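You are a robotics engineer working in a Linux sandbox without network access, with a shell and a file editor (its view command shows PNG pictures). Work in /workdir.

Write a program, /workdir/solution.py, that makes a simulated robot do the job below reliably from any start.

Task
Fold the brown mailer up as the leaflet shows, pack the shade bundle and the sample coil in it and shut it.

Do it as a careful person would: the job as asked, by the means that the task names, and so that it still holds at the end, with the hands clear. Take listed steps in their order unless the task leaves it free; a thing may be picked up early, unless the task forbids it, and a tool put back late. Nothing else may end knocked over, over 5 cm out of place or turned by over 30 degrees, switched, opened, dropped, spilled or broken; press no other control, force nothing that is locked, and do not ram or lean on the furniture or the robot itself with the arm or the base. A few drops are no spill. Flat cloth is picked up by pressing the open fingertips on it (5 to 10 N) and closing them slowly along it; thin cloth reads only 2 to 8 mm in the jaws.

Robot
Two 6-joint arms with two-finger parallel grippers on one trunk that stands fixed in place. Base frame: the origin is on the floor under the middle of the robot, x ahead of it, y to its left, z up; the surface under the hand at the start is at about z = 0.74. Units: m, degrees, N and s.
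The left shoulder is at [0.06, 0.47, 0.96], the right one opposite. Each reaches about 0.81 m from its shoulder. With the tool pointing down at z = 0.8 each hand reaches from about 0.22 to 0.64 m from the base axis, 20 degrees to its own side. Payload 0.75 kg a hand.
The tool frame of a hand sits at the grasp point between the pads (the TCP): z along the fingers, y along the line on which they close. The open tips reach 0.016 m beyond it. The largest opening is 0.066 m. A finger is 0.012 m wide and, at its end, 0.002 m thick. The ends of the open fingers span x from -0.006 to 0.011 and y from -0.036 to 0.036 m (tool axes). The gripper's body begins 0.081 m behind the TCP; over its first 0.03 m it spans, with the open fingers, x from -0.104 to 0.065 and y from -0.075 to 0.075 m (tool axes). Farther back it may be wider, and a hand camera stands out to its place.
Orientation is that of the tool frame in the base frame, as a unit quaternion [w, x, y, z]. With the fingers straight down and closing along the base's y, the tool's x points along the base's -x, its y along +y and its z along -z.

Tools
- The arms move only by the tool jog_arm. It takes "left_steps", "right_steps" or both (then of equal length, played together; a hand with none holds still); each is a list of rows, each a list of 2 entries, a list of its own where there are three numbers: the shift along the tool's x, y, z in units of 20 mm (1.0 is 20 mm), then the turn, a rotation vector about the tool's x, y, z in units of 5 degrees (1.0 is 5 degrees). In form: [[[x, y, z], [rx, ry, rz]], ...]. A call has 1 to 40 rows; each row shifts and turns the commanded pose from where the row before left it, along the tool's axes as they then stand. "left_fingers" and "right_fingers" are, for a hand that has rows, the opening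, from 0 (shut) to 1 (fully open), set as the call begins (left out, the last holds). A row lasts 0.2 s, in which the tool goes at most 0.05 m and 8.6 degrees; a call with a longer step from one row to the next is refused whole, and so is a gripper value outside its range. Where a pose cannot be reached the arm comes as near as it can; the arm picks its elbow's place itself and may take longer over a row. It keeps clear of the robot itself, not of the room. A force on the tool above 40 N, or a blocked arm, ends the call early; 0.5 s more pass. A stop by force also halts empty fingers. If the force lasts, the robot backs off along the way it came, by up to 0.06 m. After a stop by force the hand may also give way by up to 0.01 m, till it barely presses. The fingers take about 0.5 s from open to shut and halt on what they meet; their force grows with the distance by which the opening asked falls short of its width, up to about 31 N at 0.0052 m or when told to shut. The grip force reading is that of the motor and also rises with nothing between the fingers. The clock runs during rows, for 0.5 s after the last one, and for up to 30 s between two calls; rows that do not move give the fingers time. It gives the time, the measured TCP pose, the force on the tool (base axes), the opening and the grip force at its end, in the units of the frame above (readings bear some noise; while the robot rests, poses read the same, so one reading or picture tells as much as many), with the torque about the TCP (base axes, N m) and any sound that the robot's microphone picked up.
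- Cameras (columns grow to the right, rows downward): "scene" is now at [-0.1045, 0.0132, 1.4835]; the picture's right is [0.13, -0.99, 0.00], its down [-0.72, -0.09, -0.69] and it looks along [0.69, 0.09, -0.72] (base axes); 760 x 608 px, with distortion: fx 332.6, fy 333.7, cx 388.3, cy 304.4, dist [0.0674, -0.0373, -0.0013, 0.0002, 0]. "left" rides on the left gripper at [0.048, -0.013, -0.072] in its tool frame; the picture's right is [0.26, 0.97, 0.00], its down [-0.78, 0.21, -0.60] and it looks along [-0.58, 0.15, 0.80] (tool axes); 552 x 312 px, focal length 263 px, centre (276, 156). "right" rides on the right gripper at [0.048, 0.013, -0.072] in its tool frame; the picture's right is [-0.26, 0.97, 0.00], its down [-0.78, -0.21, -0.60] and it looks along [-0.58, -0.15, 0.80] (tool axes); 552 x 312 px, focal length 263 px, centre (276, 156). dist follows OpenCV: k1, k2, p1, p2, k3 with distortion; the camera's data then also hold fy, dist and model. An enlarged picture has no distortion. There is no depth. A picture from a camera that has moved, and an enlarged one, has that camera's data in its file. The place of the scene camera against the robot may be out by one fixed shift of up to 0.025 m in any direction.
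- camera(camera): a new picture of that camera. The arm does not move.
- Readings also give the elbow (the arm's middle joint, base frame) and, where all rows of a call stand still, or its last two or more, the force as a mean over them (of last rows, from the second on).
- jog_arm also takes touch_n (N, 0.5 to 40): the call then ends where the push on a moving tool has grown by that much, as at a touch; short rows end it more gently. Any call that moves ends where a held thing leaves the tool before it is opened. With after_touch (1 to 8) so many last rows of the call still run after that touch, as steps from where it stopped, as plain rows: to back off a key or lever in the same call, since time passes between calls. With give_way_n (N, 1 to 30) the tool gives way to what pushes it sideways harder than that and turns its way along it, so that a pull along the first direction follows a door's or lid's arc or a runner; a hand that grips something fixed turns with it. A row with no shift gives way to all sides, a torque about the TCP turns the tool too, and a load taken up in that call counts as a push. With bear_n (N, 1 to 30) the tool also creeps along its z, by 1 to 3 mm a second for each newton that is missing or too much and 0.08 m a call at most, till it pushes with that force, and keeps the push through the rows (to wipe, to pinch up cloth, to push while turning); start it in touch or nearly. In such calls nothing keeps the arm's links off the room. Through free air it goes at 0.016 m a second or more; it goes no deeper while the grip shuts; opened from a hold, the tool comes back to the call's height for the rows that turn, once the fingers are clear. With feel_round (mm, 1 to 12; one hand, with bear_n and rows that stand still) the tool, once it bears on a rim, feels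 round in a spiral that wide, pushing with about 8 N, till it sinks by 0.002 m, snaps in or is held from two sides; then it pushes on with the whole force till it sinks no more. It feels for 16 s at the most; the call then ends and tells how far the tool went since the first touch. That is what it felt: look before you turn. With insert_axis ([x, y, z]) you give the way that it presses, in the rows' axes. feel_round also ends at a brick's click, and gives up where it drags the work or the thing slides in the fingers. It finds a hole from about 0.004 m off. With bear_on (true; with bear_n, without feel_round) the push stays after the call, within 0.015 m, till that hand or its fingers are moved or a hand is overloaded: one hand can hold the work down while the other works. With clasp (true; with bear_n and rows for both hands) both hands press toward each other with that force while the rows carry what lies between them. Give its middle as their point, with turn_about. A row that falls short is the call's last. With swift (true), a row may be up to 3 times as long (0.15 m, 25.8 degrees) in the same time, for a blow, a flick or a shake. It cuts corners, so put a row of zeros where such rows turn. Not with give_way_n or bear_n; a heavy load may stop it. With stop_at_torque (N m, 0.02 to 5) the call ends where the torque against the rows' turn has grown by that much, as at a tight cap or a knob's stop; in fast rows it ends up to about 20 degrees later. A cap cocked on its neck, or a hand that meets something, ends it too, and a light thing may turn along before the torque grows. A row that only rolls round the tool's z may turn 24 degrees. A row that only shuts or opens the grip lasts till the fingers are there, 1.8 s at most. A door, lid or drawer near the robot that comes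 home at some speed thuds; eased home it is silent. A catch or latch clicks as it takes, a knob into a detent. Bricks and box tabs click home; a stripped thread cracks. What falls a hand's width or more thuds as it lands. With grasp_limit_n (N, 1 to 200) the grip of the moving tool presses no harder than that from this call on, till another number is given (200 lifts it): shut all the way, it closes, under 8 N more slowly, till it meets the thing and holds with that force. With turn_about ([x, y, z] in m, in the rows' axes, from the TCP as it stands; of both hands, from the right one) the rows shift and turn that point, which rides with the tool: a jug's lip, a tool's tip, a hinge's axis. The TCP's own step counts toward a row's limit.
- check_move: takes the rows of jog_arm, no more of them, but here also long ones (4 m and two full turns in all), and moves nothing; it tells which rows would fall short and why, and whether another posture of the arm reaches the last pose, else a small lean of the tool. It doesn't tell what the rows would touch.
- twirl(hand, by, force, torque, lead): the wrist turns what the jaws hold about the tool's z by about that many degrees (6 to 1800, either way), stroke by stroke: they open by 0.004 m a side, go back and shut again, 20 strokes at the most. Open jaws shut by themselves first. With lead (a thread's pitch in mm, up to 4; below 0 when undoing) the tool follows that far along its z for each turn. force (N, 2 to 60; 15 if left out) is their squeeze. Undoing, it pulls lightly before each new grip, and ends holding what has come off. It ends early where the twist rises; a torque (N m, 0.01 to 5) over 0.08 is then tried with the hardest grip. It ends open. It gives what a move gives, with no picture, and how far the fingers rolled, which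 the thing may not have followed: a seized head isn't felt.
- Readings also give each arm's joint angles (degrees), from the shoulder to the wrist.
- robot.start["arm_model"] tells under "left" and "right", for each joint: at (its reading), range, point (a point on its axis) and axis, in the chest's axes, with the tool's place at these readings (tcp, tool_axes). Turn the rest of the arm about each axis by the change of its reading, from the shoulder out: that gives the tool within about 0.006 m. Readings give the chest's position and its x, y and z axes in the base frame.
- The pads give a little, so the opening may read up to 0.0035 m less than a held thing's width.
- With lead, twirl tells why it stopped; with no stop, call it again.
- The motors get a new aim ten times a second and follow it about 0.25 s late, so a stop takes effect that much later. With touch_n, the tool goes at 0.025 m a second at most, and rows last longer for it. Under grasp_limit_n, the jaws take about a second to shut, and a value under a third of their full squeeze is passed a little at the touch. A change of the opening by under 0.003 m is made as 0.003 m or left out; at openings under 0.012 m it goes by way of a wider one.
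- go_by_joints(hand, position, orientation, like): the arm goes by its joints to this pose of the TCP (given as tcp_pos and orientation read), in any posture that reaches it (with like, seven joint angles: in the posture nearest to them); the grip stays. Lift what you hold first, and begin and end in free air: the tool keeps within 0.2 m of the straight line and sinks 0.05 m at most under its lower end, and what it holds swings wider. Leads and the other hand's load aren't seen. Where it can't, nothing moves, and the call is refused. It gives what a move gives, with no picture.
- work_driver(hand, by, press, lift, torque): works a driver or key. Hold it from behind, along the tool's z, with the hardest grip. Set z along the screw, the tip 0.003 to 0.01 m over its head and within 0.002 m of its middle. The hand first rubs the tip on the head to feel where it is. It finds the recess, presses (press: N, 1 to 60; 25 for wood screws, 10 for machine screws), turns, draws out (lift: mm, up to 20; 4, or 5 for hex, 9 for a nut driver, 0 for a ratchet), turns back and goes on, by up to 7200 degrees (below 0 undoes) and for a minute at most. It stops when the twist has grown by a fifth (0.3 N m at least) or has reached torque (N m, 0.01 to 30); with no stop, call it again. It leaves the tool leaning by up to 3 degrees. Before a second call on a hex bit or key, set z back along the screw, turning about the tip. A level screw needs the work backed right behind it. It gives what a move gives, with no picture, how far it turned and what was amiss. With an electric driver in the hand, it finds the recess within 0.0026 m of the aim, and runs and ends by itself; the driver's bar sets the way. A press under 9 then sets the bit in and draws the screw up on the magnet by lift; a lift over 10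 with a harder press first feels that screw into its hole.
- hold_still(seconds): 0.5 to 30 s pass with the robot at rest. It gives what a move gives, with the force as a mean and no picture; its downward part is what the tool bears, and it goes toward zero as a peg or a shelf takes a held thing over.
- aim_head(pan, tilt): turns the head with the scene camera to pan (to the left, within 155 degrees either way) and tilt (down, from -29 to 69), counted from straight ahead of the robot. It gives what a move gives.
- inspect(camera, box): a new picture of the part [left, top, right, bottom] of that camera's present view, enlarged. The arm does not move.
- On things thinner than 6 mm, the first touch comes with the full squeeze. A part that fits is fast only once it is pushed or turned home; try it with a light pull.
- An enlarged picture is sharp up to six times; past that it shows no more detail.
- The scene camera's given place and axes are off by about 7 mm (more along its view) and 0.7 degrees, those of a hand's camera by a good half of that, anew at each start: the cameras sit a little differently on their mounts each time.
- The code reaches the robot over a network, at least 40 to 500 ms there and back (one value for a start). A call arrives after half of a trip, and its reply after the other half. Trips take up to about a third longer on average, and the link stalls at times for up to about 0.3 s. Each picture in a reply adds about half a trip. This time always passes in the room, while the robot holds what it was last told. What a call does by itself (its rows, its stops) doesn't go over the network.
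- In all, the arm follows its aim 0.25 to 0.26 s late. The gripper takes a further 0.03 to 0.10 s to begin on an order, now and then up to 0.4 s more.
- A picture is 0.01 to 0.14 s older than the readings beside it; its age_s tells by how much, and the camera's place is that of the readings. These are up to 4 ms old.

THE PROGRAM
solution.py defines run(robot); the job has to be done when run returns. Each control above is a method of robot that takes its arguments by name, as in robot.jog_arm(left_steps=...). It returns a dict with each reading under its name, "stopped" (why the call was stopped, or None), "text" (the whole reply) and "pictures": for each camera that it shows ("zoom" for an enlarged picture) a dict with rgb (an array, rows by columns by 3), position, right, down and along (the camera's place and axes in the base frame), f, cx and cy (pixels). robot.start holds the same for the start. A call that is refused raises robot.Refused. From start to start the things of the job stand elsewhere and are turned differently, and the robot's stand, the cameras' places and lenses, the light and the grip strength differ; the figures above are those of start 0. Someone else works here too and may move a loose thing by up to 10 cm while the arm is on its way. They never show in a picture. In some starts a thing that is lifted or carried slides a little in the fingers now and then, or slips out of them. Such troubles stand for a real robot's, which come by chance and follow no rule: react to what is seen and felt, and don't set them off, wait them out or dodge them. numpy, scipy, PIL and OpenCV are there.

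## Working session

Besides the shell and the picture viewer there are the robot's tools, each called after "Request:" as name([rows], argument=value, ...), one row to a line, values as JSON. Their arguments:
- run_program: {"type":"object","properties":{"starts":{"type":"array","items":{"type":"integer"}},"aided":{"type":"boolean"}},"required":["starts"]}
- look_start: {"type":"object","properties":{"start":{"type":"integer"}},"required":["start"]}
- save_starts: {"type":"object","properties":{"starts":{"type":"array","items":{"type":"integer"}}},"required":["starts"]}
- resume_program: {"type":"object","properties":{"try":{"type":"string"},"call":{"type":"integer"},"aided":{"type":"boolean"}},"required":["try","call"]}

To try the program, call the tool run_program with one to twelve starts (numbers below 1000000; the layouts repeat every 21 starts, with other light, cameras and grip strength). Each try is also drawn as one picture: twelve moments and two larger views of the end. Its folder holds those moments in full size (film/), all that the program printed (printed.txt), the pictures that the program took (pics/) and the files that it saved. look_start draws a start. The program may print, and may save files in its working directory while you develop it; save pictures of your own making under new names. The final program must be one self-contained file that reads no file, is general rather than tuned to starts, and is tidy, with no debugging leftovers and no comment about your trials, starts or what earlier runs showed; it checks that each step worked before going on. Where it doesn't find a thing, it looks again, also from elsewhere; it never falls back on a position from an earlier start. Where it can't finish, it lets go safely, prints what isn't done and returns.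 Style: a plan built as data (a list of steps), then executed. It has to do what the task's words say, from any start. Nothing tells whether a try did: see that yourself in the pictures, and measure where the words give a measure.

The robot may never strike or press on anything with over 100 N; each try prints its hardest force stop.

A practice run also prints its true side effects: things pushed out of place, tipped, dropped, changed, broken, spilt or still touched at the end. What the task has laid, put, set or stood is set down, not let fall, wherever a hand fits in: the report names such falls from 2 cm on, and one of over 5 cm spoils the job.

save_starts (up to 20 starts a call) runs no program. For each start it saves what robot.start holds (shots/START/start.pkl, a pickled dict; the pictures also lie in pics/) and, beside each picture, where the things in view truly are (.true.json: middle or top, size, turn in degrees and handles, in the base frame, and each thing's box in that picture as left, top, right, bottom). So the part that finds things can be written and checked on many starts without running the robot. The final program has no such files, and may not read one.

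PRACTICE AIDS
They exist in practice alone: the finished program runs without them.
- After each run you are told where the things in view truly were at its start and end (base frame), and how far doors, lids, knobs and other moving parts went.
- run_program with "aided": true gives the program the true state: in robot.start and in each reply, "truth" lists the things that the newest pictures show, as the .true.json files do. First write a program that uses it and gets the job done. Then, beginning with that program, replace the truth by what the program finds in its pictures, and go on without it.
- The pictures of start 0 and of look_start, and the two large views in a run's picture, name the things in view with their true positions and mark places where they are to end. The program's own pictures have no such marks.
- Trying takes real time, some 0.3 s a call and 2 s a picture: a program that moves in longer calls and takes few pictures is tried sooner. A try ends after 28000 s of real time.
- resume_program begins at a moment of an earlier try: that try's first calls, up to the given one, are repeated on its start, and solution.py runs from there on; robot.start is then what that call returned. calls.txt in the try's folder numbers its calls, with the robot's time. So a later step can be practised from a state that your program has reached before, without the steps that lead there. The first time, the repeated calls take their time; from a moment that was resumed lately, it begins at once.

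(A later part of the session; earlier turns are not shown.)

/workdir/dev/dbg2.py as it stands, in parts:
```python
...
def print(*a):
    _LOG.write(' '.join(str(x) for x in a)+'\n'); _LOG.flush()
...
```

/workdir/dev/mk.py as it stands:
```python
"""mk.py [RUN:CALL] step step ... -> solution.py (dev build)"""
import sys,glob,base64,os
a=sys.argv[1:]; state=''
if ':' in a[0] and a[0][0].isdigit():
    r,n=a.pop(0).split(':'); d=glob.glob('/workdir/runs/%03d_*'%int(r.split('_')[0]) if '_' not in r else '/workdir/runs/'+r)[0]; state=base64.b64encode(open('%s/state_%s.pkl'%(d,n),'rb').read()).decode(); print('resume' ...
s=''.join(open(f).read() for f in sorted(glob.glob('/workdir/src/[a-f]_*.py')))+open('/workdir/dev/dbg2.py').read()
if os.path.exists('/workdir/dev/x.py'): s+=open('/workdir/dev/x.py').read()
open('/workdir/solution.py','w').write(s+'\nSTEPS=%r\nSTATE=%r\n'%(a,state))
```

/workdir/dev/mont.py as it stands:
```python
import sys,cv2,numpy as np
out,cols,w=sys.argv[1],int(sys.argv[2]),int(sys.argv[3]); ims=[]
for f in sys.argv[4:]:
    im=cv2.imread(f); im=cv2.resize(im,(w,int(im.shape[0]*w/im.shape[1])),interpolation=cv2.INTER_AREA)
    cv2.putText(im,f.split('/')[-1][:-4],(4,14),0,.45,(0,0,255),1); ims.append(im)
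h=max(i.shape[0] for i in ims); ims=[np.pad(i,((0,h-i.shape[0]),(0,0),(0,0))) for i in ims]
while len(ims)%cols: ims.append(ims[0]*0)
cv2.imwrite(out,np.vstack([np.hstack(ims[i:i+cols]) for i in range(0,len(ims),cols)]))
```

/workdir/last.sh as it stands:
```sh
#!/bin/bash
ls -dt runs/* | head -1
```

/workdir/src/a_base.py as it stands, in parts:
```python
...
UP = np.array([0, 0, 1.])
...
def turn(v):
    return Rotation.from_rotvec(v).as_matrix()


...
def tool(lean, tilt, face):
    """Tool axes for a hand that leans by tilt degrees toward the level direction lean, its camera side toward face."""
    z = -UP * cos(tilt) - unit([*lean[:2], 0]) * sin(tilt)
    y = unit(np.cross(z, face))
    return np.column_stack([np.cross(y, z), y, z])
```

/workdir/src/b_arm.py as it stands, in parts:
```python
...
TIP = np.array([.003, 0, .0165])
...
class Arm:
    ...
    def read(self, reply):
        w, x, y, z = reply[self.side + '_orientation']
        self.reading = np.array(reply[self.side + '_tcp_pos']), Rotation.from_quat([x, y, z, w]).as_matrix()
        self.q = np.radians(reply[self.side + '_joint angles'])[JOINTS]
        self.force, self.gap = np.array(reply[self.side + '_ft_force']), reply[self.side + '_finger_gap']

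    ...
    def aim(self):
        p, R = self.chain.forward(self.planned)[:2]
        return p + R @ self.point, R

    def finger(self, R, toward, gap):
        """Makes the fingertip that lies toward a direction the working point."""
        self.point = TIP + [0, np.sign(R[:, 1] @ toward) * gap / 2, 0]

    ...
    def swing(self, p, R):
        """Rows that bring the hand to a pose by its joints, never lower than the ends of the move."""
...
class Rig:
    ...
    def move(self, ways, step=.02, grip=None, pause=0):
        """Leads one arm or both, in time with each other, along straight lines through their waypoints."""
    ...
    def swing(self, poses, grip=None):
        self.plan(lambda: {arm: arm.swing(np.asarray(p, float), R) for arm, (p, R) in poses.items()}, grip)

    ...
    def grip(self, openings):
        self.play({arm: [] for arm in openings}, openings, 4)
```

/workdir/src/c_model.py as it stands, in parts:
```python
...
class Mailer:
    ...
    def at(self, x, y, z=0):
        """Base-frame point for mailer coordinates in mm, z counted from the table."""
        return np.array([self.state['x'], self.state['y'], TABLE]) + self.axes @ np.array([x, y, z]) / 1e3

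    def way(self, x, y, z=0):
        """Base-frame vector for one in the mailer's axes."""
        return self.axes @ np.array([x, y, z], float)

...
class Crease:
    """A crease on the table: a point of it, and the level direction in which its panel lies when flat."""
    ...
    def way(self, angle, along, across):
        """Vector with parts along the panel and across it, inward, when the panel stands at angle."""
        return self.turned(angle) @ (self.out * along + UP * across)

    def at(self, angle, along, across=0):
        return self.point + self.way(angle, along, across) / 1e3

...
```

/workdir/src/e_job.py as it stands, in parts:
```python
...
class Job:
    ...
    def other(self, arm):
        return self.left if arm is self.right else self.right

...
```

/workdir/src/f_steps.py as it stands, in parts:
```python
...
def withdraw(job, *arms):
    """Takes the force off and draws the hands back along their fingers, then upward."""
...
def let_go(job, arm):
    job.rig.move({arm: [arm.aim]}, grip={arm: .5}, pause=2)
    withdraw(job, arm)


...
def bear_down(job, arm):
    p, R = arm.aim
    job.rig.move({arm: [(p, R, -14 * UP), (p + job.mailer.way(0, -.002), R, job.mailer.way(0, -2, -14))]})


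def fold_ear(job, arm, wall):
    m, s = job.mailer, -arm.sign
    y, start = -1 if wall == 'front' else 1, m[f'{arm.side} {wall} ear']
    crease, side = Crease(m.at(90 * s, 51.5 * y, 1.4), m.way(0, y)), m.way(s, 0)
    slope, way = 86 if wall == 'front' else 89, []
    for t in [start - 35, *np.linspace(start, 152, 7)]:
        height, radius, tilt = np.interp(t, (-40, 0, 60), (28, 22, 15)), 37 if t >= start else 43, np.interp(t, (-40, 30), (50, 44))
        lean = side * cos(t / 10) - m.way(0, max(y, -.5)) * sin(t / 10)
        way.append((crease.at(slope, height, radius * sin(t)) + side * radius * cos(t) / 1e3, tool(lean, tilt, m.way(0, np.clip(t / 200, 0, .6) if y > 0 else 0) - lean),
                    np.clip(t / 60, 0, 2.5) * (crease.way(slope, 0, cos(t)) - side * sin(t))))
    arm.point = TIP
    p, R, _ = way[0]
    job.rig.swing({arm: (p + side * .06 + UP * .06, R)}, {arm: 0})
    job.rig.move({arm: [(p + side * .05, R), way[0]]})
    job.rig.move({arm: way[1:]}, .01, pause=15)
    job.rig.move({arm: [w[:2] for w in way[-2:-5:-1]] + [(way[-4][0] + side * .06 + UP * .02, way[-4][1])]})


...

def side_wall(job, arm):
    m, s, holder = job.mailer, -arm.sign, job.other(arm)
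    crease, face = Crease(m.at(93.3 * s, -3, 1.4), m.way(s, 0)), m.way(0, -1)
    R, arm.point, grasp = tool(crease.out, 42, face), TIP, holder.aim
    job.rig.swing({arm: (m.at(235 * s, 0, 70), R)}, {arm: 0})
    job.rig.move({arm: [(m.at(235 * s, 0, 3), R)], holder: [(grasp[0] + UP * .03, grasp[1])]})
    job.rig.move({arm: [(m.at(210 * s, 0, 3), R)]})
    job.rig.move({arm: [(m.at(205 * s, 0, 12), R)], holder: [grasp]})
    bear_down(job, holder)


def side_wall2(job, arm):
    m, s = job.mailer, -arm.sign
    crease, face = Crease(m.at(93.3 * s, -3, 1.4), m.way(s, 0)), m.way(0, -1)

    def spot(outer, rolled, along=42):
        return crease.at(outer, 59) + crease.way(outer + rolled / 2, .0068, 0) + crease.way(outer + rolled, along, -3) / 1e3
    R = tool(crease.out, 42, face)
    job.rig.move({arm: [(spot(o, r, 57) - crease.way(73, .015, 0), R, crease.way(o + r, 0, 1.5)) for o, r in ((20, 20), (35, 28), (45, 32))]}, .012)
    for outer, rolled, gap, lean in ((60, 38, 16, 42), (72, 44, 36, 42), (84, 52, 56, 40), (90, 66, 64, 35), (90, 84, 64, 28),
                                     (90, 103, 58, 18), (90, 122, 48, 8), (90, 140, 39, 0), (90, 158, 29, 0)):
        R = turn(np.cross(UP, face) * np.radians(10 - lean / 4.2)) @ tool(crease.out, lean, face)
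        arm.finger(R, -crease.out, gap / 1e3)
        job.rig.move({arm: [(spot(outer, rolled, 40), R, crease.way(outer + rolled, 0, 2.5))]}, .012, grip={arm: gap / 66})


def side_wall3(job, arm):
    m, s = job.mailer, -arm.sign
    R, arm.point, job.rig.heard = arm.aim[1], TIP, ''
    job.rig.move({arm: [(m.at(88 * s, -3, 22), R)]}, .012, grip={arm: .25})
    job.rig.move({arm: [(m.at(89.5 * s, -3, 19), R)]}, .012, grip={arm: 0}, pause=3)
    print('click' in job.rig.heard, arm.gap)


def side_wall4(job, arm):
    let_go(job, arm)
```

```bash
cd /workdir; cat $(./last.sh)/log.txt | grep -v saved
```

```text
== right_back(job,job.right)
[130] r [86 54 24] e[ 8 3 -2] F[ 3 7 -3] M(364,0,-88.5 t1) F=90 B=93 Lid=-38 T=1 Lfe=79 Lbe=94 Rfe=83 Rbe=92 Rw=1
[131] r [193 46 70] e[0 1 0] F[-2 4 -3] M(364,1,-88.2) F=89 B=87 Lid=-38 T=1 Lfe=79 Lbe=94 Rfe=83 Rbe=92 Rw=1
== side_wall(job,job.right)
[132] r [238 -6 70] e[1 1 0] F[-2 3 -4] M(364,1,-88.2) F=89 B=87 Lid=-38 T=1 Lfe=79 Lbe=94 Rfe=83 Rbe=92 Rw=1
[133] l [-43 -51 64] e[-2 -2 -4] F[ 0 0 -4] r [236 -3 3] e[1 1 0] F[ 0 -3 3] M(364,-1,-88.8 t15) F=75 B=86 Lid=-38 T=1 Lfe=79 Lbe=94 Rfe=83 Rbe=92 Rw=1
[134] r [214 -6 3] e[3 2 0] F[ 3 -3 2] M(366,0,-88.2 t16) F=74 B=86 Lid=-38 T=1 Lfe=79 Lbe=94 Rfe=83 Rbe=92 Rw=1
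[135] l [-43 -53 37] e[-4 2 -1] F[-2 1 6] r [211 -5 11] e[ 4 4 -1] F[ 2 0 -3] M(369,1,-88.8) F=89 B=85 Lid=-38 T=1 Lfe=79 Lbe=94 Rfe=83 Rbe=92 Ro=7 Rt=5 Ri=4 Rw=1
[136] l [-42 -54 37] e[-4 3 -1] F[1 4 8] M(369,2,-88.8) F=88 B=85 Lid=-38 T=1 Lfe=79 Lbe=94 Rfe=83 Rbe=92 Ro=8 Rt=5 Ri=4 Rw=1
== side_wall2(job,job.right)
[137] r [153 -9 90] e[1 0 0] F[ 2 0 -3] M(368,1,-88.8) F=88 B=85 Lid=-38 T=1 Lfe=79 Lbe=94 Rfe=84 Rbe=92 Ro=48 Rt=12 Ri=10 Rw=1
[138] r [122 -11 100] e[-2 -2 0] F[ 5 -4 2] M(368,1,-88.8) F=88 B=85 Lid=-38 T=1 Lfe=79 Lbe=94 Rfe=87 Rbe=92 Ro=69 Rt=8 Ri=6 Rw=1
[139] r [ 97 -11 101] e[-2 -2 -1] F[ 4 -4 2] M(368,1,-88.8) F=88 B=85 Lid=-38 T=1 Lfe=79 Lbe=94 Rfe=89 Rbe=92 Ro=84 Rt=7 Ri=6 Rw=1
[140] r [73 -9 96] e[ 1 -1 0] F[ 5 -5 3] M(368,1,-88.8) F=88 B=85 Lid=-38 T=1 Lfe=79 Lbe=94 Rfe=90 Rbe=92 Ro=90 Rt=19 Ri=13 Rw=1
[141] r [57 -9 85] e[ 1 -1 0] F[ 5 -4 3] M(368,1,-88.8) F=88 B=85 Lid=-38 T=1 Lfe=79 Lbe=94 Rfe=90 Rbe=92 Ro=90 Rt=46 Ri=13 Rw=1
[142] r [51 -9 72] e[ 0 -1 0] F[ 4 -3 4] M(368,1,-88.8) F=88 B=85 Lid=-38 T=1 Lfe=79 Lbe=94 Rfe=90 Rbe=92 Ro=90 Rt=65 Ri=13 Rw=1
[143] r [51 -9 58] e[ 1 -1 0] F[ 3 -3 2] M(368,1,-88.8) F=88 B=85 Lid=-38 T=1 Lfe=79 Lbe=94 Rfe=90 Rbe=92 Ro=90 Rt=85 Ri=12 Rw=1
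[144] r [54 -9 47] e[ 0 -1 2] F[ 4 -4 4] M(368,1,-88.8) F=88 B=86 Lid=-38 T=1 Lfe=79 Lbe=94 Rfe=90 Rbe=101 Ro=90 Rt=86 Ri=30 Rw=1
[145] r [62 -8 35] e[1 0 1] F[ 3 -3 4] M(368,1,-88.8) F=88 B=86 Lid=-38 T=1 Lfe=79 Lbe=94 Rfe=89 Rbe=89 Ro=88 Rt=97 Ri=40 Rw=1
[146] r [73 -6 26] e[3 1 1] F[ 1 -2 2] M(367,1,-88.8) F=88 B=86 Lid=-38 T=1 Lfe=79 Lbe=94 Rfe=89 Rbe=90 Ro=89 Rt=98 Ri=63 Rw=1
== side_wall3(job,job.right)
[147] r [84 -7 25] e[-5 -2 3] F[-6 3 0] M(365,0,-89.1) F=88 B=86 Lid=-38 T=1 Lfe=79 Lbe=94 Rfe=89 Rbe=89 Ro=89 Rt=94 Ri=67 Rw=1
[148] r [85 -7 25] e[-6 -2 6] F[-2 -1 12] M(365,0,-89.1) F=88 B=86 Lid=-38 T=1 Lfe=79 Lbe=94 Rfe=89 Rbe=89 Ro=89 Rt=90 Ri=73 Rw=1
False 0.019
== look
[149] look M(365,0,-89.1) F=88 B=86 Lid=-38 T=1 Lfe=79 Lbe=94 Rfe=89 Rbe=89 Ro=89 Rt=90 Ri=74 Rw=1
== side_wall4(job,job.right)
[150] r [88 -6 20] e[-3 -1 1] F[-2 0 2] M(365,0,-89.1) F=88 B=86 Lid=-38 T=1 Lfe=79 Lbe=94 Rfe=89 Rbe=89 Ro=89 Rt=93 Ri=68 Rw=1
[151] r [ 90 -12 138] e[ 1 -1 -1] F[ 0 0 -2] M(363,-1,-89.4) F=88 B=86 Lid=-38 T=1 Lfe=79 Lbe=94 Rfe=88 Rbe=89 Ro=50 Rt=54 Ri=38 Rw=1
== look
[152] look M(363,-1,-89.4) F=88 B=86 Lid=-38 T=1 Lfe=79 Lbe=94 Rfe=88 Rbe=88 Ro=50 Rt=54 Ri=38 Rw=1
```

```bash
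cd /workdir; python3 - <<'E'
s=open('src/f_steps.py').read()
s=s.replace("(90, 140, 39, 0), (90, 158, 29, 0)):","(90, 140, 39, 0)):")
i=s.index("def side_wall3"); j=s.index("def side_wall4")
s=s[:i]+'''def side_wall3(job, arm):
    m, s = job.mailer, -arm.sign
    R, job.rig.heard = turn(m.way(0, 1) * s * np.radians(-4)) @ arm.aim[1], ''
    for gap, z in ((35, 19), (31, 9), (20, 9), (9, 10)):
        arm.finger(R, m.way(s, 0), gap / 1e3)
        job.rig.move({arm: [(m.at(96 * s, -3, z), R)]}, .012, grip={arm: gap / 66 if gap > 10 else 0}, pause=2)
        print(arm.gap)
    job.rig.grip({arm: .17})
    print('click' in job.rig.heard, arm.gap)


'''+s[j:]
open('src/f_steps.py','w').write(s)
E
python3 dev/mk.py 55:136 'side_wall2(job,job.right)' 'side_wall3(job,job.right)!' look 'side_wall4(job,job.right)!' look
```

```text
resume runs/055_start2 136
```

Request:
resume_program(try="runs/055_start2", call=136, aided=true)

```text
start 2: the program ran to its end; ended at 466 s after 18 calls; force stops 0; side effects: mailer front is still touched; picture: runs/056_start2/film.png
truly, at the start (base frame, m): brown mailer middle [0.341, -0.035, 0.741], turned -90.0 degrees; shade bundle middle [0.622, -0.321, 0.748], turned -50.0 degrees; brown mailer inside top [0.345, -0.035, 0.743], turned -90.0 degrees; sample coil middle [0.448, 0.323, 0.749], turned 30.0 degrees; brown mailer right inner wall middle [0.342, -0.223, 0.741], turned to -0.0 degrees (shut 90.0, open 0.0); brown mailer right wall top middle [0.342, -0.191, 0.741], turned to -0.0 degrees (shut 90.0, open 0.0); brown mailer right outer wall middle [0.342, -0.158, 0.741], turned to -0.0 degrees (shut 90.0, open 0.0); brown mailer right back ear middle [0.421, -0.147, 0.741], turned to 0.0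 degrees (shut 90.0, open 0.0); brown mailer left wall top middle [0.341, 0.121, 0.741], turned to -0.0 degrees (shut 90.0, open 0.0); brown mailer right front ear middle [0.262, -0.147, 0.741], turned to -0.0 degrees (shut 90.0, open 0.0); brown mailer left inner wall middle [0.341, 0.153, 0.741], turned to -0.0 degrees (shut 90.0, open 0.0); brown mailer left outer wall middle [0.341, 0.088, 0.741], turned to -0.0 degrees (shut 90.0, open 0.0); brown mailer left front ear middle [0.262, 0.077, 0.741], turned to -0.0 degrees (shut 90.0, open 0.0); brown mailer left back ear middle [0.421, 0.078, 0.741], turned to 0.0 degrees (shut 90.0, open 0.0); brown mailer right lid wing middle [0.502, -0.138, 0.741], turned to 0.0 degrees (shut 90.0, open 0.0); brown mailer back wall middle [0.423, -0.035, 0.741], turned to -0.0 degrees (shut 90.0, open 0.0)
truly, at the end (base frame, m): brown mailer middle [0.365, 0.001, 0.742], turned -89.0 degrees; shade bundle middle [0.622, -0.321, 0.748], turned -50.0 degrees; brown mailer inside top [0.369, 0.001, 0.743], turned -89.0 degrees; sample coil middle [0.448, 0.323, 0.749], turned 30.0 degrees; brown mailer front wall middle [0.313, 0.0, 0.771], turned to 88.2 degrees (shut 90.0, open 0.0); brown mailer left back ear middle [0.394, 0.09, 0.771], turned to 94.0 degrees (shut 90.0, open 0.0); brown mailer right wall top middle [0.367, -0.089, 0.801], turned to 78.7 degrees (shut 90.0, open 0.0); brown mailer left outer wall middle [0.363, 0.124, 0.742], turned to 0.9 degrees (shut 90.0, open 0.0); brown mailer right lid wing middle [0.456, -0.101, 0.838], turned to 1.3 degrees (shut 90.0, open 0.0); brown mailer back wall middle [0.419, 0.002, 0.771], turned to 86.1 degrees (shut 90.0, open 0.0); brown mailer right inner wall middle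 [0.367, -0.086, 0.773], turned to 100.5 degrees (shut 90.0, open 0.0); brown mailer left wall top middle [0.362, 0.157, 0.742], turned to -0.0 degrees (shut 90.0, open 0.0); brown mailer right outer wall middle [0.367, -0.093, 0.771], turned to 89.6 degrees (shut 90.0, open 0.0); brown mailer right front ear middle [0.337, -0.09, 0.77], turned to 89.4 degrees (shut 90.0, open 0.0); brown mailer lid middle [0.454, 0.002, 0.838], turned to -37.9 degrees (shut 90.0, open 0.0); brown mailer left inner wall middle [0.361, 0.188, 0.743], turned to -0.0 degrees (shut 90.0, open 0.0)
truly, parts that move: brown mailer right inner wall turns from 90 (shut) to 0 (open) degrees: -0 at the start, -0 to 110.6 on the way, 100.5 at the end; brown mailer right wall top turns from 90 (shut) to 0 (open) degrees: -0 at the start, -0 to 98.5 on the way, 78.7 at the end; brown mailer right outer wall turns from 90 (shut) to 0 (open) degrees: -0 at the start, -0 to 90.5 on the way, 89.6 at the end; brown mailer right back ear turns from 90 (shut) to 0 (open) degrees: 0 at the start, 0 to 98.8 on the way, 89.4 at the end; brown mailer left wall top turns from 90 (shut) to 0 (open) degrees: -0 at the start, -0 to -0 on the way, -0 at the end; brown mailer right front ear turns from 90 (shut) to 0 (open) degrees: -0 at the start, -0 to 90.2 on the way, 89.4 at the end; brown mailer left inner wall turns from 90 (shut) to 0 (open) degrees: -0 at the start, -0 to -0 on the way, -0 at the end; brown mailer left outer wall turns from 90 (shut) to 0 (open) degrees: -0 at the start, -0 to 0.9 on the way, 0.9 at the end
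```

```bash
cd /workdir; cat $(./last.sh)/log.txt | grep -v saved
```

```text
== side_wall2(job,job.right)
== side_wall3(job,job.right)
[146] r [96 -6 21] e[-2 0 2] F[ 4 -2 4] M(366,1,-89.1) F=88 B=86 Lid=-38 T=1 Lfe=79 Lbe=94 Rfe=89 Rbe=89 Ro=89 Rt=98 Ri=52 Rw=1
0.035
[147] r [96 -5 12] e[-2 1 3] F[0 0 5] M(366,1,-89.1) F=88 B=86 Lid=-38 T=1 Lfe=79 Lbe=94 Rfe=90 Rbe=90 Ro=90 Rt=98 Ri=60 Rw=1
0.0294
[148] r [95 -5 12] e[-3 1 3] F[-5 2 -1] M(366,1,-89.1) F=88 B=86 Lid=-38 T=1 Lfe=79 Lbe=94 Rfe=89 Rbe=89 Ro=89 Rt=82 Ri=86 Rw=1
0.0213
[149] r [95 -6 12] e[-3 1 2] F[-7 2 -3] M(366,1,-88.8) F=88 B=86 Lid=-38 T=1 Lfe=79 Lbe=94 Rfe=90 Rbe=90 Ro=90 Rt=70 Ri=111 Rw=1
0.0084
[150] r [96 -4 12] e[-2 1 2] F[-5 3 -3] M(365,1,-89.1) F=88 B=86 Lid=-38 T=1 Lfe=79 Lbe=94 Rfe=90 Rbe=90 Ro=90 Rt=77 Ri=104 Rw=1
False 0.0118
== look
[151] look M(365,1,-88.8) F=88 B=86 Lid=-38 T=1 Lfe=79 Lbe=94 Rfe=90 Rbe=90 Ro=90 Rt=77 Ri=104 Rw=1
== side_wall4(job,job.right)
[152] r [98 -5 12] e[0 1 2] F[-4 2 -2] M(365,1,-88.8) F=88 B=86 Lid=-38 T=1 Lfe=79 Lbe=94 Rfe=89 Rbe=89 Ro=90 Rt=78 Ri=101 Rw=1
[153] r [ 96 -14 138] e[ 2 0 -1] F[ 0 0 -2] M(365,1,-88.8) F=88 B=86 Lid=-38 T=1 Lfe=79 Lbe=94 Rfe=89 Rbe=89 Ro=90 Rt=78 Ri=101 Rw=1
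== look
[154] look M(365,1,-88.8) F=88 B=86 Lid=-38 T=1 Lfe=79 Lbe=94 Rfe=89 Rbe=89 Ro=90 Rt=79 Ri=101 Rw=1
```

```bash
cd /workdir
cat >> src/f_steps.py <<'E'
def seat(job, arm):
    m, s = job.mailer, -arm.sign
    R, arm.point = tool(m.way(s, 0), 3, m.way(-s, 0)), TIP
    job.rig.swing({arm: (m.at(86 * s, 0, 110), R)}, {arm: 0})
    job.rig.move({arm: [(m.at(86 * s, 0, 68), R), (m.at(86 * s, 0, 62), R)]})
    for f in (10, 18, 26):
        job.rig.move({arm: [(m.at(86 * s, 0, 62), R, -f * UP)]}, pause=2)
    withdraw(job, arm)


E
python3 dev/mk.py 56:154 'seat(job,job.right)!' look 'snap(job,90,(70,0,30))'
```

```text
resume runs/056_start2 154
```

Request:
resume_program(try="runs/056_start2", call=154, aided=true)

```text
start 2: the program ran to its end; ended at 482 s after 8 calls; force stops 0; side effects: mailer front is still touched; picture: runs/057_start2/film.png
truly, at the start (base frame, m): brown mailer middle [0.341, -0.035, 0.741], turned -90.0 degrees; shade bundle middle [0.622, -0.321, 0.748], turned -50.0 degrees; brown mailer inside top [0.345, -0.035, 0.743], turned -90.0 degrees; sample coil middle [0.448, 0.323, 0.749], turned 30.0 degrees; brown mailer right inner wall middle [0.342, -0.223, 0.741], turned to -0.0 degrees (shut 90.0, open 0.0); brown mailer right wall top middle [0.342, -0.191, 0.741], turned to -0.0 degrees (shut 90.0, open 0.0); brown mailer right outer wall middle [0.342, -0.158, 0.741], turned to -0.0 degrees (shut 90.0, open 0.0); brown mailer right back ear middle [0.421, -0.147, 0.741], turned to 0.0 degrees (shut 90.0, open 0.0); brown mailer left wall top middle [0.341, 0.121, 0.741], turned to -0.0 degrees (shut 90.0, open 0.0); brown mailer right front ear middle [0.262, -0.147, 0.741], turned to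 -0.0 degrees (shut 90.0, open 0.0); brown mailer left inner wall middle [0.341, 0.153, 0.741], turned to -0.0 degrees (shut 90.0, open 0.0); brown mailer left outer wall middle [0.341, 0.088, 0.741], turned to -0.0 degrees (shut 90.0, open 0.0); brown mailer left front ear middle [0.262, 0.077, 0.741], turned to -0.0 degrees (shut 90.0, open 0.0); brown mailer left back ear middle [0.421, 0.078, 0.741], turned to 0.0 degrees (shut 90.0, open 0.0); brown mailer right lid wing middle [0.502, -0.138, 0.741], turned to 0.0 degrees (shut 90.0, open 0.0); brown mailer back wall middle [0.423, -0.035, 0.741], turned to -0.0 degrees (shut 90.0, open 0.0)
truly, at the end (base frame, m): brown mailer middle [0.364, 0.001, 0.742], turned -89.0 degrees; shade bundle middle [0.622, -0.321, 0.748], turned -50.0 degrees; brown mailer inside top [0.368, 0.001, 0.743], turned -89.0 degrees; sample coil middle [0.448, 0.323, 0.749], turned 30.0 degrees; brown mailer front wall middle [0.312, 0.0, 0.771], turned to 88.5 degrees (shut 90.0, open 0.0); brown mailer left back ear middle [0.392, 0.09, 0.77], turned to 94.0 degrees (shut 90.0, open 0.0); brown mailer right wall top middle [0.366, -0.09, 0.801], turned to 89.2 degrees (shut 90.0, open 0.0); brown mailer left outer wall middle [0.362, 0.124, 0.742], turned to 0.8 degrees (shut 90.0, open 0.0); brown mailer right lid wing middle [0.451, -0.101, 0.839], turned to 1.3 degrees (shut 90.0, open 0.0); brown mailer back wall middle [0.417, 0.002, 0.771], turned to 88.3 degrees (shut 90.0, open 0.0); brown mailer left wall top middle [0.361, 0.156, 0.742], turned to -0.0 degrees (shut 90.0, open 0.0); brown mailer right inner wall middle [0.366, -0.086, 0.772], turned to 90.1 degrees (shut 90.0, open 0.0); brown mailer right outer wall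 middle [0.366, -0.093, 0.771], turned to 89.5 degrees (shut 90.0, open 0.0); brown mailer right back ear middle [0.396, -0.089, 0.77], turned to 89.4 degrees (shut 90.0, open 0.0); brown mailer right front ear middle [0.337, -0.09, 0.77], turned to 89.4 degrees (shut 90.0, open 0.0); brown mailer lid middle [0.45, 0.002, 0.839], turned to -37.9 degrees (shut 90.0, open 0.0)
truly, parts that move: brown mailer right inner wall turns from 90 (shut) to 0 (open) degrees: -0 at the start, -0 to 110.6 on the way, 90.1 at the end; brown mailer right wall top turns from 90 (shut) to 0 (open) degrees: -0 at the start, -0 to 98.5 on the way, 89.2 at the end; brown mailer right outer wall turns from 90 (shut) to 0 (open) degrees: -0 at the start, -0 to 90.5 on the way, 89.5 at the end; brown mailer right back ear turns from 90 (shut) to 0 (open) degrees: 0 at the start, 0 to 98.8 on the way, 89.4 at the end; brown mailer left wall top turns from 90 (shut) to 0 (open) degrees: -0 at the start, -0 to -0 on the way, -0 at the end; brown mailer right front ear turns from 90 (shut) to 0 (open) degrees: -0 at the start, -0 to 90.2 on the way, 89.4 at the end; brown mailer left inner wall turns from 90 (shut) to 0 (open) degrees: -0 at the start, -0 to -0 on the way, -0 at the end; brown mailer left outer wall turns from 90 (shut) to 0 (open) degrees: -0 at the start, -0 to 0.9 on the way, 0.8 at the end
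```

```bash
cd /workdir; cat $(./last.sh)/log.txt | grep -v saved; ls $(./last.sh)/pics
```

```text
== seat(job,job.right)
[155] r [ 85 1 110] e[-1 1 0] F[ 3 -4 1] M(365,1,-88.8) F=88 B=86 Lid=-38 T=1 Lfe=79 Lbe=94 Rfe=89 Rbe=89 Ro=90 Rt=79 Ri=100 Rw=1
[156] r [86 1 63] e[0 1 1] F[-1 0 2] M(365,1,-88.8) F=88 B=86 Lid=-38 T=1 Lfe=79 Lbe=94 Rfe=89 Rbe=89 Ro=90 Rt=79 Ri=100 Rw=1
  [157] heard: click
[157] r [87 0 62] e[1 0 0] F[0 0 8] M(365,1,-88.8) F=88 B=88 Lid=-38 T=1 Lfe=79 Lbe=94 Rfe=89 Rbe=89 Ro=90 Rt=81 Ri=98 Rw=1
[158] r [87 0 62] e[1 0 0] F[-3 1 10] M(365,1,-88.8) F=88 B=88 Lid=-38 T=1 Lfe=79 Lbe=94 Rfe=89 Rbe=89 Ro=90 Rt=86 Ri=93 Rw=1
[159] r [87 1 61] e[ 1 0 -1] F[-1 0 17] M(365,1,-89.1) F=88 B=88 Lid=-38 T=1 Lfe=79 Lbe=94 Rfe=89 Rbe=89 Ro=90 Rt=89 Ri=90 Rw=1
[160] r [ 90 2 139] e[ 1 1 -1] F[ 0 -1 -3] M(364,1,-89.1) F=88 B=88 Lid=-38 T=1 Lfe=79 Lbe=94 Rfe=89 Rbe=89 Ro=90 Rt=89 Ri=90 Rw=1
== look
[161] look M(364,1,-89.1) F=88 B=88 Lid=-38 T=1 Lfe=79 Lbe=94 Rfe=89 Rbe=89 Ro=90 Rt=89 Ri=90 Rw=1
== snap(job,90,(70,0,30))
198_zoom.json
198_zoom.png
205_zoom.json
205_zoom.png
206_zoom.json
206_zoom.png
```

```bash
cd /workdir
python3 - <<'E'
s=open('src/f_steps.py').read()
i=s.index("def side_wall(job")
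s=s[:i]+'''def lift_side(job, arm):
    """Tips the mailer up by its front wall so that the other hand's fingertips get under the flat side wall."""
    m, s, holder = job.mailer, -arm.sign, job.other(arm)
    R, arm.point, grasp = tool(m.way(s, 0), 42, m.way(0, -1)), TIP, holder.aim
    job.rig.swing({arm: (m.at(235 * s, 0, 70), R)}, {arm: 0})
    job.rig.move({arm: [(m.at(235 * s, 0, 3), R)], holder: [(grasp[0] + UP * .03, grasp[1])]})
    job.rig.move({arm: [(m.at(210 * s, 0, 3), R)]})
    job.rig.move({arm: [(m.at(205 * s, 0, 12), R)], holder: [grasp]})
    bear_down(job, holder)


def roll_side(job, arm):
    """Raises the side wall, rolls it over the ears with one finger on either side, and pinches it shut."""
    m, s = job.mailer, -arm.sign
    crease, face = Crease(m.at(93.3 * s, -3, 1.4), m.way(s, 0)), m.way(0, -1)

    def spot(outer, rolled, along):
        return crease.at(outer, 59) + crease.way(outer + rolled / 2, .0068, 0) + crease.way(outer + rolled, along, -3) / 1e3

    def hand(lean):
        return turn(np.cross(UP, face) * np.radians(10 - max(lean, 0) / 4.2)) @ tool(crease.out, lean, face)
    job.rig.move({arm: [(spot(outer, rolled, 57) - crease.way(73, .015, 0), hand(42), crease.way(outer + rolled, 0, 1.5))
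                        for outer, rolled in ((20, 20), (35, 28), (45, 32))]}, .012)
    for outer, rolled, gap, lean in ((60, 38, 16, 42), (72, 44, 36, 42), (84, 52, 56, 40), (90, 66, 64, 35), (90, 84, 64, 28),
                                     (90, 103, 58, 18), (90, 122, 48, 8), (90, 140, 39, 0)):
        arm.finger(hand(lean), -crease.out, gap / 1e3)
        job.rig.move({arm: [(spot(outer, rolled, 40), hand(lean), crease.way(outer + rolled, 0, 2.5))]}, .012, grip={arm: gap / 66})
    for gap, z in ((35, 19), (31, 8), (20, 8), (9, 9)):
        arm.finger(hand(-4), crease.out, gap / 1e3)
        job.rig.move({arm: [(m.at(95.5 * s, -3, z), hand(-4))]}, .012, grip={arm: gap / 66 if gap > 10 else 0}, pause=2)
    print('gap', arm.gap)
    job.rig.grip({arm: .17})
    let_go(job, arm)


def seat_side(job, arm):
    """Presses the top of the rolled side wall until its tab is home in the slot."""
    m, s = job.mailer, -arm.sign
    R, arm.point = tool(m.way(s, 0), 3, m.way(-s, 0)), TIP
    job.rig.swing({arm: (m.at(87 * s, 0, 110), R)}, {arm: 0})
    job.rig.move({arm: [(m.at(87 * s, 0, 68), R), (m.at(87 * s, 0, 62), R), (m.at(87 * s, 0, 62), R, -26 * UP)]}, pause=4)
    withdraw(job, arm)


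'''
s=s.replace("job.rig.move({arm: [w[:2] for w in way[-2:-5:-1]] + [(way[-4][0] + side * .06 + UP * .02, way[-4][1])]})","job.rig.move({arm: [w[:2] for w in way[-2:-5:-1]] + [(way[-4][0] + side * .06 + UP * .02, way[-4][1])]})")
open('src/f_steps.py','w').write(s)
E
cat dev/hand.py
python3 dev/mk.py 57:161 'let_go(job,job.left)' park look 'hold_box(job,job.right)' look 'lift_side(job,job.left)!' 'roll_side(job,job.left)!' look 'seat_side(job,job.left)!' 'let_go(job,job.right)' park look 'snap(job,50,(323,88,0))' 'snap(job,60,(-323,80,0))' 'snap(job,70,(321,258,0))' 'snap(job,150,(0,20,30))'
```

```text
def hand_boxes(g):
    B=[((-22,20),(-77,77),(-105,-79)),((46,66),(-24,24),(-97,-75)),((-113,-35),(-27,27),(-145,-103)),((-35,33),(-20,20),(-172,-105)),((-28,28),(-28,28),(-235,-172))]
    for s in(-1,1):
        for z0,z1,x0,x1,t in((6,16.5,-4,9,5),(-8,6,-9,12,11),(-32,-8,-16,16,19),(-80,-32,-28,23,26)): B.append(((x0,x1),tuple(sorted((s*g/2,s*(g/2+t)))),(z0,z1)))
    return np.array(B,float)/1e3
def hand_points(g):
    B=hand_boxes(g); k=np.array([(a,b,c) for a in(0,.5,1) for b in(0,.25,.5,.75,1) for c in(0,1)])
    return np.vstack([b[:,0]+k*(b[:,1]-b[:,0]) for b in B])
def boxdist(P,B):
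    d=np.maximum(B[None,:,:,0]-P[:,None],P[:,None]-B[None,:,:,1]); return (np.linalg.norm(np.maximum(d,0),axis=2)+np.minimum(d.max(2),0)).min()
def clearances(H):
    """H: [(p,R,gap)]*2 -> dict of mm"""
    W=[hand_points(g)@R.T+p for p,R,g in H]; o={}
    for i,s in enumerate('LR'):
        o['table'+s]=W[i][:150,2].min()-.74; o['slab'+s]=boxdist(W[i],np.array([[(-1,.17),(-1,1),(.775,.84)]])); o['leaf'+s]=.6-W[i][:,0].max()
    o['hands']=min(boxdist((W[i]-H[1-i][0])@H[1-i][1],hand_boxes(H[1-i][2])) for i in(0,1))
    return {k:v*1e3 for k,v in o.items()}
resume runs/057_start2 161
```

Request:
resume_program(try="runs/057_start2", call=161, aided=true)

```text
start 2: the program ran to its end; ended at 561 s after 43 calls; force stops 0; side effects: none; picture: runs/058_start2/film.png
truly, at the start (base frame, m): brown mailer middle [0.341, -0.035, 0.741], turned -90.0 degrees; shade bundle middle [0.622, -0.321, 0.748], turned -50.0 degrees; brown mailer inside top [0.345, -0.035, 0.743], turned -90.0 degrees; sample coil middle [0.448, 0.323, 0.749], turned 30.0 degrees; brown mailer right inner wall middle [0.342, -0.223, 0.741], turned to -0.0 degrees (shut 90.0, open 0.0); brown mailer right wall top middle [0.342, -0.191, 0.741], turned to -0.0 degrees (shut 90.0, open 0.0); brown mailer right outer wall middle [0.342, -0.158, 0.741], turned to -0.0 degrees (shut 90.0, open 0.0); brown mailer right back ear middle [0.421, -0.147, 0.741], turned to 0.0 degrees (shut 90.0, open 0.0); brown mailer left wall top middle [0.341, 0.121, 0.741], turned to -0.0 degrees (shut 90.0, open 0.0); brown mailer right front ear middle [0.262, -0.147, 0.741], turned to -0.0 degrees (shut 90.0, open 0.0); brown mailer left inner wall middle [0.341, 0.153, 0.741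], turned to -0.0 degrees (shut 90.0, open 0.0); brown mailer left outer wall middle [0.341, 0.088, 0.741], turned to -0.0 degrees (shut 90.0, open 0.0); brown mailer left front ear middle [0.262, 0.077, 0.741], turned to -0.0 degrees (shut 90.0, open 0.0); brown mailer left back ear middle [0.421, 0.078, 0.741], turned to 0.0 degrees (shut 90.0, open 0.0); brown mailer right lid wing middle [0.502, -0.138, 0.741], turned to 0.0 degrees (shut 90.0, open 0.0); brown mailer back wall middle [0.423, -0.035, 0.741], turned to -0.0 degrees (shut 90.0, open 0.0)
truly, at the end (base frame, m): brown mailer middle [0.359, -0.003, 0.741], turned -88.0 degrees; shade bundle middle [0.622, -0.321, 0.748], turned -50.0 degrees; brown mailer inside top [0.363, -0.002, 0.743], turned -88.0 degrees; sample coil middle [0.448, 0.323, 0.749], turned 30.0 degrees; brown mailer left lid wing middle [0.439, 0.104, 0.84], turned to 0.1 degrees (shut 90.0, open 0.0); brown mailer right lid wing middle [0.447, -0.103, 0.84], turned to 1.2 degrees (shut 90.0, open 0.0); brown mailer right wall top middle [0.363, -0.093, 0.801], turned to 89.3 degrees (shut 90.0, open 0.0); brown mailer left wall top middle [0.356, 0.088, 0.801], turned to 88.3 degrees (shut 90.0, open 0.0); brown mailer right outer wall middle [0.363, -0.096, 0.771], turned to 89.5 degrees (shut 90.0, open 0.0); brown mailer right front ear middle [0.333, -0.094, 0.77], turned to 89.4 degrees (shut 90.0, open 0.0); brown mailer right inner wall middle [0.363, -0.089, 0.772], turned to 89.9 degrees (shut 90.0, open 0.0); brown mailer left outer wall middle [0.355, 0.091, 0.771], turned to 89.5 degrees (shut 90.0, open 0.0); brown mailer left front ear middle [0.326, 0.086, 0.77], turned to 89.4 degrees (shut 90.0, open 0.0);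 brown mailer left inner wall middle [0.356, 0.084, 0.772], turned to 91.0 degrees (shut 90.0, open 0.0); brown mailer left back ear middle [0.385, 0.089, 0.77], turned to 89.4 degrees (shut 90.0, open 0.0); brown mailer tuck flap middle [0.49, 0.003, 0.899], turned to 1.0 degrees (shut 90.0, open 0.0)
truly, parts that move: brown mailer right inner wall turns from 90 (shut) to 0 (open) degrees: -0 at the start, -0 to 100.6 on the way, 89.9 at the end; brown mailer right wall top turns from 90 (shut) to 0 (open) degrees: -0 at the start, -0 to 89.3 on the way, 89.3 at the end; brown mailer right outer wall turns from 90 (shut) to 0 (open) degrees: -0 at the start, -0 to 89.6 on the way, 89.5 at the end; brown mailer right back ear turns from 90 (shut) to 0 (open) degrees: 0 at the start, 0 to 0 on the way, 0 at the end; brown mailer left wall top turns from 90 (shut) to 0 (open) degrees: -0 at the start, -0 to 99.2 on the way, 88.3 at the end; brown mailer right front ear turns from 90 (shut) to 0 (open) degrees: -0 at the start, -0 to 89.4 on the way, 89.4 at the end; brown mailer left inner wall turns from 90 (shut) to 0 (open) degrees: -0 at the start, -1.3 to 110.5 on the way, 91 at the end; brown mailer left outer wall turns from 90 (shut) to 0 (open) degrees: -0 at the start, -0 to 90.5 on the way, 89.5 at the end
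```

```bash
cd /workdir; cat $(./last.sh)/log.txt; ls $(./last.sh)/pics; python3 dev/mont.py /tmp/m.png 3 500 $(ls $(./last.sh)/pics/*zoom.png | tail -3)
```

```text
== let_go(job,job.left)
   saved 163
== park
   saved 164
== look
[165] look M(364,1,-89.1) F=88 B=88 Lid=-38 T=1 Lfe=79 Lbe=94 Rfe=89 Rbe=89 Ro=90 Rt=89 Ri=90 Rw=1
   saved 165
== hold_box(job,job.right)
   saved 170
== look
[171] look M(363,-1,-89.1) F=90 B=88 Lid=-38 T=1 Lfe=79 Lbe=94 Rfe=89 Rbe=89 Ro=90 Rt=89 Ri=90 Rw=1
   saved 171
== lift_side(job,job.left)
[172] l [-237 0 70] e[-2 0 0] F[0 1 2] M(363,-1,-89.1) F=90 B=88 Lid=-38 T=1 Lfe=79 Lbe=94 Rfe=89 Rbe=89 Ro=90 Rt=89 Ri=90 Rw=1
[173] l [-236 -2 2] e[-1 -1 -1] F[-1 -2 3] r [ 42 -52 67] e[ 2 0 -1] F[ 0 -1 -3] M(363,-1,-89.4 t1) F=90 B=88 Lid=-38 T=1 Lfe=79 Lbe=94 Rfe=89 Rbe=89 Ro=90 Rt=89 Ri=90 Rw=1
[174] l [-211 -2 3] e[-1 -2 0] F[-1 -3 3] M(363,-1,-89.1 t1) F=90 B=88 Lid=-38 T=1 Lfe=79 Lbe=94 Rfe=89 Rbe=89 Ro=90 Rt=89 Ri=90 Rw=1
[175] l [-207 -3 9] e[-3 -1 -3] F[-1 0 -4] r [ 42 -52 39] e[1 1 1] F[-1 1 2] M(364,0,-89.4 t1) F=90 B=88 Lid=-38 T=1 Lfe=79 Lbe=94 Lo=8 Lt=4 Li=4 Rfe=89 Rbe=89 Ro=90 Rt=89 Ri=90 Rw=1
[176] r [ 42 -53 37] e[ 1 2 -1] F[-1 4 7] M(364,-1,-89.4 t1) F=90 B=88 Lid=-38 T=1 Lfe=79 Lbe=94 Lo=8 Lt=5 Li=5 Rfe=89 Rbe=89 Ro=90 Rt=89 Ri=90 Rw=1
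   saved 176
== roll_side(job,job.left)
[177] l [-153 -2 89] e[-2 -1 -1] F[-1 1 -3] M(362,-2,-88.8) F=89 B=88 Lid=-38 T=1 Lfe=85 Lbe=94 Lo=48 Lt=12 Li=10 Rfe=89 Rbe=89 Ro=90 Rt=89 Ri=90 Rw=1
[178] l [-122 -3 103] e[ 1 -2 4] F[-5 -4 6] M(361,-2,-88.8) F=89 B=88 Lid=-38 T=1 Lfe=87 Lbe=94 Lo=68 Lt=10 Li=8 Rfe=89 Rbe=89 Ro=90 Rt=89 Ri=90 Rw=1
[179] l [-94 -3 108] e[ 3 -2 6] F[-3 -4 6] M(361,-2,-88.8) F=89 B=88 Lid=-38 T=1 Lfe=90 Lbe=94 Lo=90 Lt=1 Li=-1 Rfe=89 Rbe=89 Ro=90 Rt=89 Ri=90 Rw=1
[180] l [-73 -2 96] e[-2 -2 0] F[-5 -3 3] M(361,-2,-88.5) F=89 B=88 Lid=-38 T=1 Lfe=90 Lbe=94 Lo=90 Lt=20 Li=13 Rfe=89 Rbe=89 Ro=90 Rt=89 Ri=90 Rw=1
[181] l [-57 -2 85] e[-2 -2 0] F[-4 -3 2] M(361,-2,-88.5) F=89 B=88 Lid=-38 T=1 Lfe=90 Lbe=94 Lo=90 Lt=46 Li=13 Rfe=89 Rbe=89 Ro=90 Rt=89 Ri=90 Rw=1
[182] l [-52 -1 72] e[-1 -2 -1] F[-4 -4 3] M(360,-2,-88.5) F=89 B=88 Lid=-38 T=1 Lfe=90 Lbe=94 Lo=90 Lt=65 Li=13 Rfe=89 Rbe=89 Ro=90 Rt=89 Ri=90 Rw=1
[183] l [-51 -1 58] e[-2 -1 -1] F[-4 -4 4] M(360,-2,-88.8) F=89 B=88 Lid=-38 T=1 Lfe=90 Lbe=94 Lo=90 Lt=86 Li=12 Rfe=89 Rbe=89 Ro=90 Rt=89 Ri=90 Rw=1
[184] l [-56 0 46] e[-3 0 1] F[-4 -4 4] M(360,-2,-88.8) F=89 B=88 Lid=-38 T=1 Lfe=89 Lbe=94 Lo=87 Lt=89 Li=31 Rfe=89 Rbe=89 Ro=90 Rt=89 Ri=90 Rw=1
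[185] l [-61 1 34] e[-1 0 0] F[-4 -2 4] M(360,-2,-88.8) F=89 B=89 Lid=-38 T=1 Lfe=89 Lbe=90 Lo=88 Lt=98 Li=39 Rfe=89 Rbe=89 Ro=90 Rt=89 Ri=90 Rw=1
[186] l [-97 0 20] e[0 0 1] F[-4 -3 2] M(360,-2,-88.8) F=89 B=89 Lid=-38 T=1 Lfe=89 Lbe=89 Lo=89 Lt=98 Li=53 Rfe=89 Rbe=89 Ro=90 Rt=89 Ri=90 Rw=1
[187] l [-95 1 12] e[1 1 4] F[0 0 6] M(360,-2,-88.8) F=89 B=89 Lid=-38 T=1 Lfe=90 Lbe=90 Lo=90 Lt=99 Li=59 Rfe=89 Rbe=89 Ro=90 Rt=89 Ri=90 Rw=1
[188] l [-93 1 12] e[2 0 4] F[5 3 1] M(359,-1,-88.8) F=89 B=89 Lid=-38 T=1 Lfe=90 Lbe=90 Lo=90 Lt=80 Li=87 Rfe=89 Rbe=89 Ro=90 Rt=89 Ri=90 Rw=1
[189] l [-95 2 11] e[2 1 2] F[ 7 3 -2] M(359,-2,-89.1) F=89 B=89 Lid=-38 T=1 Lfe=90 Lbe=90 Lo=90 Lt=70 Li=110 Rfe=89 Rbe=89 Ro=90 Rt=89 Ri=90 Rw=1
gap 0.0084
[190] l [-96 1 11] e[ 0 -1 2] F[ 2 1 -2] M(358,-1,-88.8) F=89 B=89 Lid=-38 T=1 Lfe=90 Lbe=90 Lo=90 Lt=75 Li=105 Rfe=89 Rbe=89 Ro=90 Rt=89 Ri=90 Rw=1
[191] l [-97 3 12] e[-2 1 3] F[ 1 1 -2] M(358,-1,-88.8) F=89 B=89 Lid=-38 T=1 Lfe=90 Lbe=90 Lo=90 Lt=78 Li=101 Rfe=89 Rbe=89 Ro=90 Rt=89 Ri=90 Rw=1
[192] l [-93 -6 137] e[-1 0 -2] F[-1 -1 -3] M(358,-1,-88.8) F=89 B=89 Lid=-38 T=1 Lfe=90 Lbe=89 Lo=90 Lt=79 Li=100 Rfe=89 Rbe=89 Ro=90 Rt=89 Ri=90 Rw=1
   saved 192
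== look
[193] look M(358,-1,-88.8) F=89 B=89 Lid=-38 T=1 Lfe=90 Lbe=89 Lo=90 Lt=79 Li=100 Rfe=89 Rbe=89 Ro=90 Rt=89 Ri=90 Rw=1
   saved 193
== seat_side(job,job.left)
[194] l [-88 0 109] e[-1 0 -1] F[2 1 2] M(358,-1,-88.8) F=89 B=89 Lid=-38 T=1 Lfe=89 Lbe=89 Lo=90 Lt=80 Li=100 Rfe=89 Rbe=89 Ro=90 Rt=89 Ri=90 Rw=1
  [195] heard: click
[195] l [-88 0 62] e[-1 0 0] F[ 3 1 17] M(358,-1,-88.8) F=89 B=89 Lid=-38 T=1 Lfe=89 Lbe=89 Lo=90 Lt=88 Li=91 Rfe=89 Rbe=89 Ro=90 Rt=89 Ri=90 Rw=1
[196] l [-91 1 138] e[-1 1 -2] F[ 0 0 -3] M(358,-1,-88.8) F=89 B=89 Lid=-38 T=1 Lfe=89 Lbe=89 Lo=90 Lt=88 Li=91 Rfe=89 Rbe=89 Ro=90 Rt=89 Ri=90 Rw=1
   saved 196
== let_go(job,job.right)
   saved 198
== park
   saved 199
== look
[200] look M(359,-3,-87.6) F=89 B=89 Lid=-38 T=1 Lfe=89 Lbe=89 Lo=90 Lt=88 Li=91 Rfe=89 Rbe=89 Ro=90 Rt=89 Ri=90 Rw=1
   saved 200
== snap(job,50,(323,88,0))
   saved 201
== snap(job,60,(-323,80,0))
   saved 202
== snap(job,70,(321,258,0))
   saved 203
== snap(job,150,(0,20,30))
   saved 204
207_zoom.json
207_zoom.png
211_zoom.json
211_zoom.png
218_zoom.json
218_zoom.png
241_zoom.json
241_zoom.png
249_zoom.json
249_zoom.png
250_zoom.json
250_zoom.png
251_zoom.json
251_zoom.png
252_zoom.json
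252_zoom.png
253_zoom.json
253_zoom.png
```

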